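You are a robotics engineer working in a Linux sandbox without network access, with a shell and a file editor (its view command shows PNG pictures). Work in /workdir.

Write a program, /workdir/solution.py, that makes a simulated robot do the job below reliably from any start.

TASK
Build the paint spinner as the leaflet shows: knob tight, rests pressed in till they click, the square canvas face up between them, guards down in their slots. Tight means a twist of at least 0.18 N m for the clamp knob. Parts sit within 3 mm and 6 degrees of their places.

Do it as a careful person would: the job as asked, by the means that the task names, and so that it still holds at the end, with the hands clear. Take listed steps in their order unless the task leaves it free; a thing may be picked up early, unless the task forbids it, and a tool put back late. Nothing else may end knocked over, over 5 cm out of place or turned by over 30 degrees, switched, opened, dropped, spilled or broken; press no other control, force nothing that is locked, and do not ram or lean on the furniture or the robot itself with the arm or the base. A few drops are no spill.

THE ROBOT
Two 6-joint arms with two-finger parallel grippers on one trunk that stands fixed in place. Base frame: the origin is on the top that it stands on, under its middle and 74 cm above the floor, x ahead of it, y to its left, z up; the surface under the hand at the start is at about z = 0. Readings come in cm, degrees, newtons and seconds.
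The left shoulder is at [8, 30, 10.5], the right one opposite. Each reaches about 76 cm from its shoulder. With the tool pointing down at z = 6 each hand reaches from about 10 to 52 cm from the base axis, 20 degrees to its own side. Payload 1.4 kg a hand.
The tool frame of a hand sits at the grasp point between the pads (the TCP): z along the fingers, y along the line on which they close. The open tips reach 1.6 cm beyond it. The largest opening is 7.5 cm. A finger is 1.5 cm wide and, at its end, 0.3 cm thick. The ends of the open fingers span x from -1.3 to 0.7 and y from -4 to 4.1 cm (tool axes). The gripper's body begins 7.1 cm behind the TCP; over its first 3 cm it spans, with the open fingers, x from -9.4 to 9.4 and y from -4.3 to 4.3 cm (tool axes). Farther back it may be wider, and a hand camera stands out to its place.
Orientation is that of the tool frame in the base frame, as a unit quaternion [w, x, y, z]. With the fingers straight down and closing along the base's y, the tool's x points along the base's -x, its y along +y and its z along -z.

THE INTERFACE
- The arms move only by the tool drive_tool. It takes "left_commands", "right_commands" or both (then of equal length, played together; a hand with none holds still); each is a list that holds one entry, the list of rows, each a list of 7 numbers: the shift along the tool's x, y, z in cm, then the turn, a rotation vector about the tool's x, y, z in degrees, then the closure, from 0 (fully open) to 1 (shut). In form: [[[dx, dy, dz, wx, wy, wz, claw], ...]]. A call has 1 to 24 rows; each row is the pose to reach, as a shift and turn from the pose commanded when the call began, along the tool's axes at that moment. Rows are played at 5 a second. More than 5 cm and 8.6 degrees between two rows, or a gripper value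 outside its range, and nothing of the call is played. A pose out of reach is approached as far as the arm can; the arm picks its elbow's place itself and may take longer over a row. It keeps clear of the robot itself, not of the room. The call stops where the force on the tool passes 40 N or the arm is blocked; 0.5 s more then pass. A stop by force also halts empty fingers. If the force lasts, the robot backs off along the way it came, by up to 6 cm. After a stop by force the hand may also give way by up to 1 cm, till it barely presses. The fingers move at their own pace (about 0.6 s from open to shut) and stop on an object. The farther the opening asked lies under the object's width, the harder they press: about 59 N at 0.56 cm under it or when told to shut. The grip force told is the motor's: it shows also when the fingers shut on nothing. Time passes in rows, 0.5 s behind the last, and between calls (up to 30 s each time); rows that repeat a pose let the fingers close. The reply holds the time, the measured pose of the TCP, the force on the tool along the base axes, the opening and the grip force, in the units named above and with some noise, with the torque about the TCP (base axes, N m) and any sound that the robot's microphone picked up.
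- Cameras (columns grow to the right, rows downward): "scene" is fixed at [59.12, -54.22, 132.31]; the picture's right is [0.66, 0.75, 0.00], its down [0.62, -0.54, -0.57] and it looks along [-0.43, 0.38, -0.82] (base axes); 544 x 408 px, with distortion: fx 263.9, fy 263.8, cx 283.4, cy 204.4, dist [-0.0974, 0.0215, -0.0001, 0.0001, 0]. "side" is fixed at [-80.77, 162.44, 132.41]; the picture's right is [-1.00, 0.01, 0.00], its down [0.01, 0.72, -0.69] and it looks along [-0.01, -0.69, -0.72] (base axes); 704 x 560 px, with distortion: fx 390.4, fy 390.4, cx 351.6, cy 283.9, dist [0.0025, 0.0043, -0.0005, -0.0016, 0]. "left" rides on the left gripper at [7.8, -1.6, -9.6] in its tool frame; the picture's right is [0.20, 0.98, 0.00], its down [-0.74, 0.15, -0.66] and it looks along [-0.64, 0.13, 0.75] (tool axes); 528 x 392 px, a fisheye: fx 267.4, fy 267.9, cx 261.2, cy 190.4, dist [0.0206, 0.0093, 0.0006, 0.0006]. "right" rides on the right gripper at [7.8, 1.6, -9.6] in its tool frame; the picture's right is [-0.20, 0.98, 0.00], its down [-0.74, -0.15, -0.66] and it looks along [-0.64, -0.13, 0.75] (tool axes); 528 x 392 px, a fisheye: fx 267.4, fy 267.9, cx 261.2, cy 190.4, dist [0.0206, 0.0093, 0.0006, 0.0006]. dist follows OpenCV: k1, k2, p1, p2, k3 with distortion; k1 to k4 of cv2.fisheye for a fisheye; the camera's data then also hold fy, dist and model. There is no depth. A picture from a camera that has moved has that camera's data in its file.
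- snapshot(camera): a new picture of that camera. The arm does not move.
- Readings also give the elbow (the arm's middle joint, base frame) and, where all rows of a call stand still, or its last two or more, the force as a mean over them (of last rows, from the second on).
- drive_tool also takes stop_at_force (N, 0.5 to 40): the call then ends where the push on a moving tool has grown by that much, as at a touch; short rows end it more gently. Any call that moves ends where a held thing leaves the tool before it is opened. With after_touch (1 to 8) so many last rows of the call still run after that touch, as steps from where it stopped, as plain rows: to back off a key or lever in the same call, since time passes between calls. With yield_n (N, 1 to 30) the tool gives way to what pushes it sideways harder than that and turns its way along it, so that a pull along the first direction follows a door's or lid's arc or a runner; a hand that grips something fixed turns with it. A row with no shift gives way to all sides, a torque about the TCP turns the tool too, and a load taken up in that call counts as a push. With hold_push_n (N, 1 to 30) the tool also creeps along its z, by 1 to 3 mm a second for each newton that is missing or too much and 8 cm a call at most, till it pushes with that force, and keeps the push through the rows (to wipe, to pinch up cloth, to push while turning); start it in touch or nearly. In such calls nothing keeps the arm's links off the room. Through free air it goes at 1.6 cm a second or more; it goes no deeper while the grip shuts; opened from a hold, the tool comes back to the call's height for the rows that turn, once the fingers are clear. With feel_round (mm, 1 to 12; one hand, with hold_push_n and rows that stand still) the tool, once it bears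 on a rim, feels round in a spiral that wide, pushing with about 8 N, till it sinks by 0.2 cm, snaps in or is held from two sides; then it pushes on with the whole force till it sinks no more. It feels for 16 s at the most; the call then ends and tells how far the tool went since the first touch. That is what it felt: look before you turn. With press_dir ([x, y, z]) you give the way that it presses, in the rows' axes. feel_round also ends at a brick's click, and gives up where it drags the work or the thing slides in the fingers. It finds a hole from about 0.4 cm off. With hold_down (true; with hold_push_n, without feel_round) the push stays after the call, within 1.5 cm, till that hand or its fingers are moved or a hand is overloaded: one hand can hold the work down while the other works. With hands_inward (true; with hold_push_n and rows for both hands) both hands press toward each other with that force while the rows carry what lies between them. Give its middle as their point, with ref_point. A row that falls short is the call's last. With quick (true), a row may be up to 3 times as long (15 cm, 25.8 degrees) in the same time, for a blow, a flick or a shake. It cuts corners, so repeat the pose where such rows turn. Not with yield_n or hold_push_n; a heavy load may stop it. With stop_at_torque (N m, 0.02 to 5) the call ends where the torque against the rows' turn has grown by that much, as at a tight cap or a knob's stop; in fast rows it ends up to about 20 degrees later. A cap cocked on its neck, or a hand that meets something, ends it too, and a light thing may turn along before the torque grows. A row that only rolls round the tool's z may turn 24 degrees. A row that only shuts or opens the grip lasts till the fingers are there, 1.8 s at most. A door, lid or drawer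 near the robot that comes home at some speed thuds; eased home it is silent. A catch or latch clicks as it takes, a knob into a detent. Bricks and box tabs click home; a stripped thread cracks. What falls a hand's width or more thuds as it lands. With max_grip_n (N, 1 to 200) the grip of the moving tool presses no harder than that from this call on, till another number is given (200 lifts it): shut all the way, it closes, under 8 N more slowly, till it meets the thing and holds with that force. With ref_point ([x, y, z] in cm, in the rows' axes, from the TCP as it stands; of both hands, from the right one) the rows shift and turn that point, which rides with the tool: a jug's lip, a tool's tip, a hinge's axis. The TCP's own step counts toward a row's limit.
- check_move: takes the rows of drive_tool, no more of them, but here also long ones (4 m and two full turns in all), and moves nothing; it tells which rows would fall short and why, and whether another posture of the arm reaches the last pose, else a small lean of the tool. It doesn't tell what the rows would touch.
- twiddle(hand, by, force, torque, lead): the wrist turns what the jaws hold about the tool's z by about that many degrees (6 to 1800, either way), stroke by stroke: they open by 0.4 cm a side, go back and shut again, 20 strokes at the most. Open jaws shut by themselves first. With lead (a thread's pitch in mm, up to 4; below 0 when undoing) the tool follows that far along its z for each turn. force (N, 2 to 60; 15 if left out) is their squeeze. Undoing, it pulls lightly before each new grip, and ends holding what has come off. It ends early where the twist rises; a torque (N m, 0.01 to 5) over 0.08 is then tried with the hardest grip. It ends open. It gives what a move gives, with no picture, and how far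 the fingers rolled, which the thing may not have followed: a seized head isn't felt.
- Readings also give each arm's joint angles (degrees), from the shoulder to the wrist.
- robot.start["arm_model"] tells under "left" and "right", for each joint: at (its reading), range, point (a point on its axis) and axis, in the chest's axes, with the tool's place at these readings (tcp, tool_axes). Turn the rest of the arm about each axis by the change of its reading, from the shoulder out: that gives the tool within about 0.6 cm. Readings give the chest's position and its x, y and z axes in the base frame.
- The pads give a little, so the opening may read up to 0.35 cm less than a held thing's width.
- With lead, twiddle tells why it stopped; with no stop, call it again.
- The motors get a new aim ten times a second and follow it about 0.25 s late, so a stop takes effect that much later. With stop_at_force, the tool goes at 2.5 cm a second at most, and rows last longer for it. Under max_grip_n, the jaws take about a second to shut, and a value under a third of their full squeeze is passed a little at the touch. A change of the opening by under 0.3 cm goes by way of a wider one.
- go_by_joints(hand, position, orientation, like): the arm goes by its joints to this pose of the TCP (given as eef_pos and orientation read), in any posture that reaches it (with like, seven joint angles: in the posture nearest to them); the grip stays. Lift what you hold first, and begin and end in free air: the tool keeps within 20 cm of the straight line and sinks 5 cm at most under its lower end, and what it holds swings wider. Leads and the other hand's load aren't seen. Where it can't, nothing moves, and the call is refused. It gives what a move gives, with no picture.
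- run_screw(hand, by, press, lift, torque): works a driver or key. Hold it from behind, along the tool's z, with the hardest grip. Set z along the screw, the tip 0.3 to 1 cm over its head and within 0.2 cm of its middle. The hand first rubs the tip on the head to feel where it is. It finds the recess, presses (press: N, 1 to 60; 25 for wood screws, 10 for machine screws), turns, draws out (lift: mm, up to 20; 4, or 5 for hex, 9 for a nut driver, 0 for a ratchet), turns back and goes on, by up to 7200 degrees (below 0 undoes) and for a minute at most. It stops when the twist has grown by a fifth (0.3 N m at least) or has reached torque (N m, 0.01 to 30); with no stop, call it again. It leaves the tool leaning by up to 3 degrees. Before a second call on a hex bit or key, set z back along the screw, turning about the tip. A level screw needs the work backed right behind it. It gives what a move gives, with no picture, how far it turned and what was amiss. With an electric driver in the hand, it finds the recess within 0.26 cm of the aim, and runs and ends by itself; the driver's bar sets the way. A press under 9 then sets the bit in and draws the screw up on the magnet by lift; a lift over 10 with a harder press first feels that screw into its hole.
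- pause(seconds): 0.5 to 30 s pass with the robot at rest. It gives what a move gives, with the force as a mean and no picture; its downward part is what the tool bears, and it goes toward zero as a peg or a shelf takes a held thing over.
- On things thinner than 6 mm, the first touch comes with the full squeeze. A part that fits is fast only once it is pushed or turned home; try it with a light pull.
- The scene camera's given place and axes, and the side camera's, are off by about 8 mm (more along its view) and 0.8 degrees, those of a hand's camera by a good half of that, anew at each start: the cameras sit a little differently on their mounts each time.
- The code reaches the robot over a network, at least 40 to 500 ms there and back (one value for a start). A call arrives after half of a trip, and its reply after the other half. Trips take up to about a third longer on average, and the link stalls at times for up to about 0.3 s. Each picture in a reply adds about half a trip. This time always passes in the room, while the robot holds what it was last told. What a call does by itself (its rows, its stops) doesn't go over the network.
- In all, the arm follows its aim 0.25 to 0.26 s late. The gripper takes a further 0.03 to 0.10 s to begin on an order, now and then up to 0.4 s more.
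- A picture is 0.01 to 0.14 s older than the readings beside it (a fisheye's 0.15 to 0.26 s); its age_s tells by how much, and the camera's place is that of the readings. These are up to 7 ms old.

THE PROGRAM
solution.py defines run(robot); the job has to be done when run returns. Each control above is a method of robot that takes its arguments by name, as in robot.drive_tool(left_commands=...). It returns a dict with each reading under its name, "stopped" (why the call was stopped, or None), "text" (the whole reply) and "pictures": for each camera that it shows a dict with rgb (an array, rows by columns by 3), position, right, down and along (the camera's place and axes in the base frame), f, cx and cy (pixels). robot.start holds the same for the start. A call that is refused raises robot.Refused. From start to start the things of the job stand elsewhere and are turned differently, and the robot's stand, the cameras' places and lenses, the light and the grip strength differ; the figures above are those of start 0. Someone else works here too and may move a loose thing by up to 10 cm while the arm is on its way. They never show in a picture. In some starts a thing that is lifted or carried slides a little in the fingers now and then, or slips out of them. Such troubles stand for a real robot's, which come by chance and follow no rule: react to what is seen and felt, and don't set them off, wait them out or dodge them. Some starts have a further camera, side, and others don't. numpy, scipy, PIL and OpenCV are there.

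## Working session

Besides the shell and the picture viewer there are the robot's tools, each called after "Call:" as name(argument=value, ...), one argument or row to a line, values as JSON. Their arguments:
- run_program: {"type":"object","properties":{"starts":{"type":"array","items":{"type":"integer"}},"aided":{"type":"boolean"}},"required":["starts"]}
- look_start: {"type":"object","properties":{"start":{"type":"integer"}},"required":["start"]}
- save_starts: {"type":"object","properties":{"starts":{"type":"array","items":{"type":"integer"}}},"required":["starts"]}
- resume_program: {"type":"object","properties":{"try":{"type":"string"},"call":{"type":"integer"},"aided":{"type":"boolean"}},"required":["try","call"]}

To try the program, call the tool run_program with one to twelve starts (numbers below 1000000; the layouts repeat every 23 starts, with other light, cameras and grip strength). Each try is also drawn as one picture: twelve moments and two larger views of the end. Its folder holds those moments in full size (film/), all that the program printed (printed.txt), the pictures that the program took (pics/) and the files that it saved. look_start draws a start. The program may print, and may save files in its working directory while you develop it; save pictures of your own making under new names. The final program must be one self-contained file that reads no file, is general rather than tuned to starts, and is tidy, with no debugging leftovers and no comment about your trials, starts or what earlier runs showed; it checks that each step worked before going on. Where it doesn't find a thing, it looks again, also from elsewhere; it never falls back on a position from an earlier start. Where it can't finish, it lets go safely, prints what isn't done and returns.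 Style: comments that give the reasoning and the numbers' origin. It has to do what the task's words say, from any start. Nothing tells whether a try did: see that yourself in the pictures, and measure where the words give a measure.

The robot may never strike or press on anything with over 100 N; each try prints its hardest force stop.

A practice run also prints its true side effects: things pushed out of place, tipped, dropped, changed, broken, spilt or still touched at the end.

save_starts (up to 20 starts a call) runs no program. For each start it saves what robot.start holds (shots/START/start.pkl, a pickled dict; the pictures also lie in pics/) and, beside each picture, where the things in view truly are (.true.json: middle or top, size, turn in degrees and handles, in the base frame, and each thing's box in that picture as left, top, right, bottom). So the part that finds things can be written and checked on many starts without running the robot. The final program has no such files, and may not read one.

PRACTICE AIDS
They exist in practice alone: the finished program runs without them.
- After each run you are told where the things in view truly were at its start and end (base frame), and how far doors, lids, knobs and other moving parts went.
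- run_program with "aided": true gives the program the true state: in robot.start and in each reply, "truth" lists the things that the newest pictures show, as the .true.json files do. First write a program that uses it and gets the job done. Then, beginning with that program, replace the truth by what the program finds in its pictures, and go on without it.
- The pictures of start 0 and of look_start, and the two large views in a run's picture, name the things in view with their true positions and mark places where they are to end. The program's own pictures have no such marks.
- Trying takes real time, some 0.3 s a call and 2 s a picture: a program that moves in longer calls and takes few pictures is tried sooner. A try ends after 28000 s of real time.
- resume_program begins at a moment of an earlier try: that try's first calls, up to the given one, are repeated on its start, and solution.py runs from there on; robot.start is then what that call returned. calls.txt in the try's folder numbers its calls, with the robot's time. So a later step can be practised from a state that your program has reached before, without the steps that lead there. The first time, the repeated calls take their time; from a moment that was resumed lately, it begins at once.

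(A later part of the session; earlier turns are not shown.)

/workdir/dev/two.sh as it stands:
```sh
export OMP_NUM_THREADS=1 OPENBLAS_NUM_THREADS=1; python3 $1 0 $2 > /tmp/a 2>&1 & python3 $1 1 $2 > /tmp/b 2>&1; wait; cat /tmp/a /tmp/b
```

```bash
cd /workdir; ls dev dev/src; cat dev/build.py; cat dev/x/full.py; wc dev/src/*
```

```text
dev:
S.pkl
a.png
all.py
b.png
ba1.pkl
ba2.pkl
build.py
c.png
collect.py
data
e1.py
ed.py
fake.py
fits
g.sh
gfits
grab.py
harness.py
jq.py
lg.py
lib.py
moves.py
n.sh
pic.py
refusals.py
replay.py
rp.py
sol_025.py
src
src_022
src_023
src_024
src_025
src_028
src_029
src_030
src_old
st.py
sum.py
t1.py
t1.txt
t10.py
t11.py
t12.py
t13.py
t2.py
t20.py
t21.py
t3.py
t30.py
t31.py
t32.py
t33.py
t34.py
t35.py
t36.py
t37.py
t38.out
t38.py
t4.py
t40.py
t41.py
t42.py
t5.py
t50.py
t51.py
t52.py
t53.py
t54.py
t55.py
t56.py
t6.py
t60.py
t61.py
t62.py
t63.py
t64.py
t65.py
t66.py
t67.py
t68.py
t69.py
t7.py
t70.py
t71.py
t72.py
t73.py
t8.py
t9.py
tg.py
tr.py
two.sh
x

dev/src:
10_geom.py
20_arm.py
30_view.py
40_parts.py
50_bench.py
60_hands.py
70_build.py
import glob,sys
src=''.join(open(f).read() for f in sorted(glob.glob('/workdir/dev/src/*.py')))
for f in sys.argv[1:]: src+='\n'+open(f).read()
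src+=open('/workdir/dev/harness.py').read()
compile(src,'solution.py','exec'); open('/workdir/solution.py','w').write(src)
def run(robot):
    b = Builder(robot); b.survey(); checkpoint('survey', b)
    for name, plan, fin in b.steps():
        REC.limit = min(REC.time + 600, 2700)
        b.install(plan, fin); checkpoint('done ' + name, b)
    for arm in sorted(b.arms, key=lambda arm: -arm.tool()[2, 3]): arm.park()
   235   1247   8787 dev/src/10_geom.py
   379   2523  20914 dev/src/20_arm.py
   276   1840  14643 dev/src/30_view.py
   313   2574  18686 dev/src/40_parts.py
   425   2745  23603 dev/src/50_bench.py
   503   3699  29447 dev/src/60_hands.py
   578   3645  32198 dev/src/70_build.py
  2709  18273 148278 total
```

```bash
cd /workdir; cp -r dev/src dev/src_031; python3 dev/build.py dev/x/full.py; time N=20 sh dev/two.sh dev/t11.py '[7,19]' 2>&1 | tail -50
```

```text
7 BEA r0 SPA r0 BEA r0 HUB r0 BLA r0 ORA r0 KNO r0 RES (1,0) r0 RES (1,60) r0 RES (1,90) r0 RES (1,90) r0 CAN 8.1 inf inf inf 6.7 5.8 5.5 4.1 6.7 r4 GUA NFLR5 r1 GUA l1 GUA r1 GUA l6 | cpu 49 sim 1488
19 BEA r0 SPA r0 BEA r1 HUB r4 BLA r0 ORA r0 KNO r0 RES (1,0) r0 RES (3,15) r0 RES (3,-135) r0 RES (1,-90) r0 CAN 13.4 13.2 inf 4.2 3.4 3.2 4.8 5.8 9.0 r3 GUA NLFR4 l0 GUA l1 GUA r1 GUA l3 | cpu 56 sim 1440
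real	0m56.965s
user	1m42.177s
sys	0m2.920s
```

```bash
cd /workdir; cat dev/src/10_geom.py dev/harness.py
```

```text
"""Builds the paint spinner: bearing, spacer, bearing, hub, black arm, orange arm,
knob, four rests, canvas, four guards.

Lengths are in cm, angles in degrees and forces in newtons, in the robot's base frame.
"""
import contextlib
import functools
import heapq
import itertools

import cv2
import numpy as np
from scipy import ndimage
from scipy.optimize import least_squares
from scipy.spatial.distance import cdist
from scipy.spatial.transform import Rotation

UP = np.array([0.0, 0.0, 1.0])


class Trouble(Exception):
    """A step did not work; the text says what was seen or felt."""


class Lost(Trouble):
    """A part is not where it was: it has been moved, or has slipped from the fingers."""


class OutOfReach(Trouble):
    """The robot would not go all the way to a pose."""


# A search among random postures that comes up empty raises ValueError; a new try may do better.
MISHAPS = (Trouble, ValueError)


# ---------------------------------------------------------------- geometry
# A pose is a 4 x 4 matrix. All helpers take stacks of them as well.

def turn(axis, angle):
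    """The pose that turns about coordinate axis 0, 1 or 2."""
    a = np.radians(angle)
    pose = np.zeros(np.shape(a) + (4, 4)) + np.eye(4)
    i, j = (axis + 1) % 3, (axis + 2) % 3
    pose[..., i, i] = pose[..., j, j] = np.cos(a)
    pose[..., j, i] = np.sin(a)
    pose[..., i, j] = -np.sin(a)
    return pose


def shift(vector):
    pose = np.zeros(np.shape(vector)[:-1] + (4, 4)) + np.eye(4)
    pose[..., :3, 3] = vector
    return pose


def twist(six):
    """The pose made of a shift and a rotation vector."""
    pose = shift(six[:3])
    pose[:3, :3] = cv2.Rodrigues(np.radians(six[3:]))[0]
    return pose


def untwist(pose):
    return np.r_[pose[:3, 3], Rotation.from_matrix(pose[:3, :3]).as_rotvec(degrees=True)]


def inverse(pose):
    return np.linalg.inv(pose)


def place(pose, points):
    """Points given in the frame of a pose, in the frame around it."""
    if np.ndim(points) == 1:
        return pose[..., :3, :3] @ np.asarray(points, float) + pose[..., :3, 3]
    return points @ np.swapaxes(pose[..., :3, :3], -1, -2) + pose[..., None, :3, 3]


def norm(vectors):
    return np.sqrt(np.einsum("...i,...i", vectors, vectors))


def unit(vectors):
    return vectors / (norm(vectors)[..., None] + 1e-12)


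def wrap(angle, period=360):
    return (angle + period / 2) % period - period / 2


def heading(vector):
    return np.degrees(np.arctan2(vector[..., 1], vector[..., 0]))


def tilt(pose):
    """How far the z axis of a pose is from straight up."""
    return np.degrees(np.arccos(np.clip(pose[..., 2, 2], -1, 1)))


def upright(point, yaw=0.0):
    return shift(point) @ turn(2, yaw)


def flattened(pose):
    """The upright pose on the bench under a pose."""
    return upright(pose[:3, 3] * [1, 1, 0], heading(pose[:3, 0]))


def between(a, b, share):
    return a @ twist(share * untwist(inverse(a) @ b))


def grid(*axes):
    """All combinations of the values given, one in each row."""
    return np.stack(np.meshgrid(*axes, indexing="ij"), -1).reshape(-1, len(axes)).astype(float)


def hand_down(yaw, lean=0.0, toward=0.0):
    """The tool pointing down, its camera facing `yaw`, then leant to point `toward`."""
    return turn(2, toward) @ turn(1, -lean) @ turn(2, yaw - toward) @ turn(1, 180)


def solve(residuals, start, rounds=6):
    """Gauss-Newton steps; returns the solution and its information matrix."""
    x = np.array(start, float)
    for _ in range(rounds):
        r = residuals(x)
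        jac = np.array([residuals(x + 1e-4 * e) - r for e in np.eye(len(x))]).T / 1e-4
        step = np.linalg.lstsq(jac, -r, rcond=None)[0]
        x += step
        if np.abs(step).max() < 2e-3:
            break
    return x, jac.T @ jac


class Solid:
    """A box or an upright cylinder about the origin of a pose, to be kept clear of."""

    def __init__(self, pose, half, is_round=False):
        self.pose, self.half, self.is_round = pose, np.array(half, float), is_round
        self.inward = inverse(pose)

    @classmethod
    def spanning(cls, low, high, frame=np.eye(4)):
        low, high = np.array(low, float), np.array(high, float)
        return cls(frame @ shift((low + high) / 2), np.abs(high - low) / 2)

    def distance(self, points):
        x, y, z = np.abs(np.moveaxis(place(self.inward, points), -1, 0))
        beyond = [np.sqrt(x * x + y * y) - self.half[0]] if self.is_round else [x - self.half[0], y - self.half[1]]
        beyond.append(z - self.half[2])
        return np.sqrt(sum(np.maximum(d, 0) ** 2 for d in beyond)) + np.minimum(functools.reduce(np.maximum, beyond), 0)

    def hides(self, eye, points):
        a = place(self.inward, eye)
        d = place(self.inward, points) - a + 1e-9
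        near, far = (-self.half - a) / d, (self.half - a) / d
        enter, leave = np.minimum(near, far).max(-1), np.maximum(near, far).min(-1)
        return (enter < leave) & (enter < 1) & (leave > 0)


# -------------------------------------------------------------- kinematics
# The links are those of robot.start["arm_model"], with its idle third joint left out
# and the left arm's mirrored joints counted in the sense of the right arm's.

SIDE = {"left": 1, "right": -1}
LINKS = np.array([[6, 0, 10.5], [2, 0, 0], [0, 0, 26.404], [24.5, 0, 6], [0, 0, -7.4], [0, 0, 0]])
SHOULDER_Y = 30.0
TCP = np.array([4.4, 0, 16.63])
Q_MIN = np.array([-148, -88, 2, -88, -88, -118.0])
Q_MAX = np.array([148, 118, 175, 88, 88, 118.0])
# With the elbow bent by less, the arm has no reach to spare for corrections.
STRAIGHT = 25


def chain(hand, q, link_errors=0.0):
    """The frames of the six joints and, last, that of the tool."""
    links = LINKS + link_errors
    turns = (turn(2, q[..., 0]), turn(1, q[..., 1]), turn(1, q[..., 2] - 90), turn(1, q[..., 3] - 90),
             turn(0, -q[..., 4]), turn(1, 180) @ turn(2, q[..., 5]))
    frames = [shift([0, SHOULDER_Y * SIDE[hand], 0])]
    for link, joint in zip(links, turns):
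        frames.append(frames[-1] @ shift(link) @ joint)
    return frames[1:] + [frames[-1] @ shift(TCP)]


def joints_of(hand, pose):
    """The elbow-up joint angles that read as this tool pose; NaN out of reach."""
    wrist = place(pose, -TCP) - LINKS[0] - [0, SHOULDER_Y * SIDE[hand], 0]
    swing = heading(wrist)
    local = turn(2, -swing) @ pose
    sideways = np.degrees(np.arcsin(np.clip(-local[..., 1, 2], -1, 1)))
    pitch = np.arctan2(-local[..., 0, 2], -local[..., 2, 2])
    rolled = turn(1, 180) @ turn(0, sideways) @ turn(1, -np.degrees(pitch)) @ local
    out = norm(wrist[..., :2]) - LINKS[1, 0] - LINKS[4, 2] * np.sin(pitch)
    high = wrist[..., 2] - LINKS[4, 2] * np.cos(pitch)
    upper, fore = norm(LINKS[2]), norm(LINKS[3])
    c = (out ** 2 + high ** 2 - upper ** 2 - fore ** 2) / (2 * upper * fore)
    bend = np.arccos(np.where(np.abs(c) <= 1, c, np.nan))
    shoulder = np.degrees(np.arctan2(out, high) - np.arctan2(fore * np.sin(bend), upper + fore * c))
    elbow = np.degrees(bend + np.arctan2(LINKS[3, 2], LINKS[3, 0]))
    return np.stack([swing, shoulder, elbow, np.degrees(pitch) + 180 - shoulder - elbow, sideways,
                     heading(rolled[..., :3, 0])], -1)


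def sag(q):
    """How far gravity bends each joint beyond its reading: the moments of the links' weights (N m)
    times the joints' give (degrees to the N m), as fitted to hand-camera pictures."""
    upper, fore, wrist = np.radians(np.cumsum(q[..., 1:4], -1) - [0, 13.8, 0]).T
    moments = np.cumsum([1.6 * np.sin(wrist), 5.1 * np.sin(fore), 8.6 * np.sin(upper)], 0)[::-1].T
    return moments * [0.046, 0.04, 0.19] @ np.eye(3, 6, 1)


def room_in_joints(q):
    """Degrees left to the nearest joint stop; negative out of reach."""
    return np.nan_to_num(np.minimum(q - Q_MIN, Q_MAX - q).min(-1), nan=-99)


@functools.lru_cache(maxsize=None)
def hand_balls(hand, opening):
    """The hand as balls (x, y, z, radius) in the tool frame: the two wedge-shaped fingers (FINGER_EDGES,
    and a heel behind those) at one or several openings, the gripper's body, the camera and the wrist."""
    balls = []
    for z in (1.42, 0.7, -0.2, -1.2, -2.4, -3.6, -4.9, -6):
        r = np.interp(z, [-7, -4.9, -1.2, 1.4], [1.3, 1.2, 0.4, 0.18])
        back = np.interp(z, [-6, -4.9, 1.4], [-9.8, -6.5, -0.75])
        for x in np.linspace(back + r, 0.58 - r, int((0.58 - back) / (0.7 + r)) + 1):
            balls += [(x, s * (width / 2 + r), z, r) for s, width in grid([-1, 1], np.unique(opening))]
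    balls += [(x, y, -8.6, 1.6) for x, y in grid([-8, -5.6, -3.2, -0.8], [-2.8, 0, 2.8])]
    y = -1.6 * SIDE[hand]
    balls += [(7.9, y, -9.7, 2.3), (4.6, y / 2, -12.3, 1.5), (1.5, 0, -14, 1.5)]
    balls += [(-4.4, 0, -12, 3.4), (-4.4, 0, -16.6, 4.4)]
    return np.array(balls)



# ======================= development harness (not in the final program)
import pickle as _pk, time as _tm, traceback as _tb
np.set_printoptions(precision=2, suppress=True, linewidth=170)
class Rec:
    def __init__(s, robot):
        s._r = robot; s.start = robot.start; s.Refused = robot.Refused; s.log = []; s.truth = {}; s.time = 0; s.n = s.n0 = 0; s.last_truth = []; s.real = {}; s.limit = 1e9
        s._note('start', {}, robot.start)
    def _note(s, n, k, r):
        s.time = r.get('time', s.time)
        if r.get('truth'):
            s.last_truth = r['truth']
            for t in r['truth']:
                L = s.truth.setdefault(t['name'], [])
                L[:] = [u for u in L if norm(np.subtract(u['centre'], t['centre'])) > 1.5] + [t]
        c = dict(r); c['pictures'] = {h: dict(p, rgb=cv2.imencode('.png', p['rgb'])[1]) for h, p in r.get('pictures', {}).items()}
        s.log.append((n, k, c))
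    def __getattr__(s, n):
        def f(**k):
            t = _tm.time(); s.n += 1
            if s.time > s.limit: s.n -= 1; raise TimeoutError('dev time limit')
            try: r = getattr(s._r, n)(**k)
            except s._r.Refused as e:
                s.log.append((n, k, {'refused': str(e)})); raise
            s.real[n] = s.real.get(n, 0) + _tm.time() - t
            s._note(n, k, r)
            if r.get('stopped'): note('stopped:', r['stopped'][:150])
            for l in r.get('text', '').split('\n'):
                if n != 'snapshot' and not l.startswith(('time', 'left_', 'right_', 'chest', 'head', 'stopped', 'left joints', 'right joints', 'hardest', 'stops so')): note('text:', l[:300])
            return r
        return f
REC = None
def note(*a): print('[%d %.0fs]' % (REC.n, REC.time) if REC else '', *[round(float(x), 2) if isinstance(x, (float, np.floating)) else x for x in a], file=_NOTES, flush=True)
import sys as _sys
_NOTES = _sys.stdout
class _P(_pk.Pickler):
    def persistent_id(s, o):
        if isinstance(o, Rec): return 'REC'
        if isinstance(o, Kind): return [k for k, v in globals().items() if v is o][0]
        if isinstance(o, type) and globals().get(o.__name__) is o: return o.__name__
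class _U(_pk.Unpickler):
    def persistent_load(s, n): return globals()[n]
def checkpoint(label, b, *more):
    note('CHECKPOINT', label)
    if hasattr(type(REC._r), 'is_replay'): return
    keep = b.views, b.sightings; b.views, b.sightings = [], {a: [] for a in b.arms}
    _P(open('state%d.pkl' % REC.n, 'wb')).dump((REC.n, REC.truth, b, more)); b.views, b.sightings = keep
def restore(path):
    REC.n, REC.truth, b, more = _U(open('/workdir/runs/%s/state%d.pkl' % path, 'rb')).load(); REC.n0 = REC.n
    return (b, *more)
TN={'bearing':'ball bearing','spacer':'brass spacer','hub':'spinner hub','black arm':'black spinner arm','orange arm':'orange spinner arm','knob':'clamp knob','rest':'canvas rest','canvas':'square canvas','guard':'splash guard'}
def tell(*kinds):
    if 'spinner base' not in REC.truth: return ''
    tb=REC.truth['spinner base'][-1]; B=inverse(upright([*tb['centre'][:2],0],tb['yaw']+90)); out=''
    for kind in kinds:
      for t in REC.last_truth:
        p=place(B,np.array(t['centre']))
        if t['name']==TN[kind.name] and norm(p[:2])<15: out+=' | %s %.1f,%.1f z%s y%d t%d'%(kind.name[:3],*p[:2],t['foot_top_z'][0],wrap(t['yaw']-tb['yaw']-90),t['tilt'])
    return out
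def rel(b,P): return '(%.2f %.2f %.2f t%.1f y%.1f)'%(*untwist(inverse(b.base)@P)[:3],tilt(P),heading((inverse(b.base)@P)[:3,0]))
def sense(arm): return 'F%d,%d,%d M%.2f w%.2f'%(*arm.force.round(0),arm.reply[arm.hand+'_wrist_torque'][2],arm.width)
_run = run
def run(robot):
    global REC, _NOTES
    live = not hasattr(type(robot), 'is_replay')
    if live: _NOTES = open('notes.txt', 'w')
    REC = Rec(robot); t = _tm.time(); c = _tm.process_time()
    try: _run(REC)
    except Exception:
        if not live: raise
        print(_tb.format_exc().splitlines()[-1][-100:]); note(_tb.format_exc())
    note('real', round(_tm.time() - t), 'cpu', round(_tm.process_time() - c), {k: round(v) for k, v in REC.real.items()})
    if live: _pk.dump(REC.log, open('log.pkl', 'wb'))
_LAY=[[38.9, -19.0, -84.0], [34.5, -14.0, -90.0], [35.8, -28.0, -88.0], [37.9, -5.6, -90.0], [39.9, -9.5, -92.0], [38.4, 0.1, -90.0], [39.5, -3.9, -92.0], [39.6, -20.1, -87.0], [40.1, -9.7, -92.0], [39.0, 1.2, -93.0], [39.5, 1.0, -90.0], [38.5, -27.7, -91.0], [39.7, 0.1, -93.0], [39.5, -19.0, -90.0], [38.7, -27.9, -91.0], [39.5, -9.0, -90.0], [39.5, -29.0, -90.0], [39.5, -9.0, -90.0], [39.5, -14.0, -90.0], [37.4, -12.7, -90.0], [39.0, -8.8, -89.0], [39.7, -19.1, -89.0], [38.0, -8.7, -90.0]]
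def layout():
    t=[t for t in REC.start["truth"] if t["name"]=="spinner base"][0]; return int(norm(np.array(_LAY)-(t["centre"][:2]+[t["yaw"]])).argmin())
```

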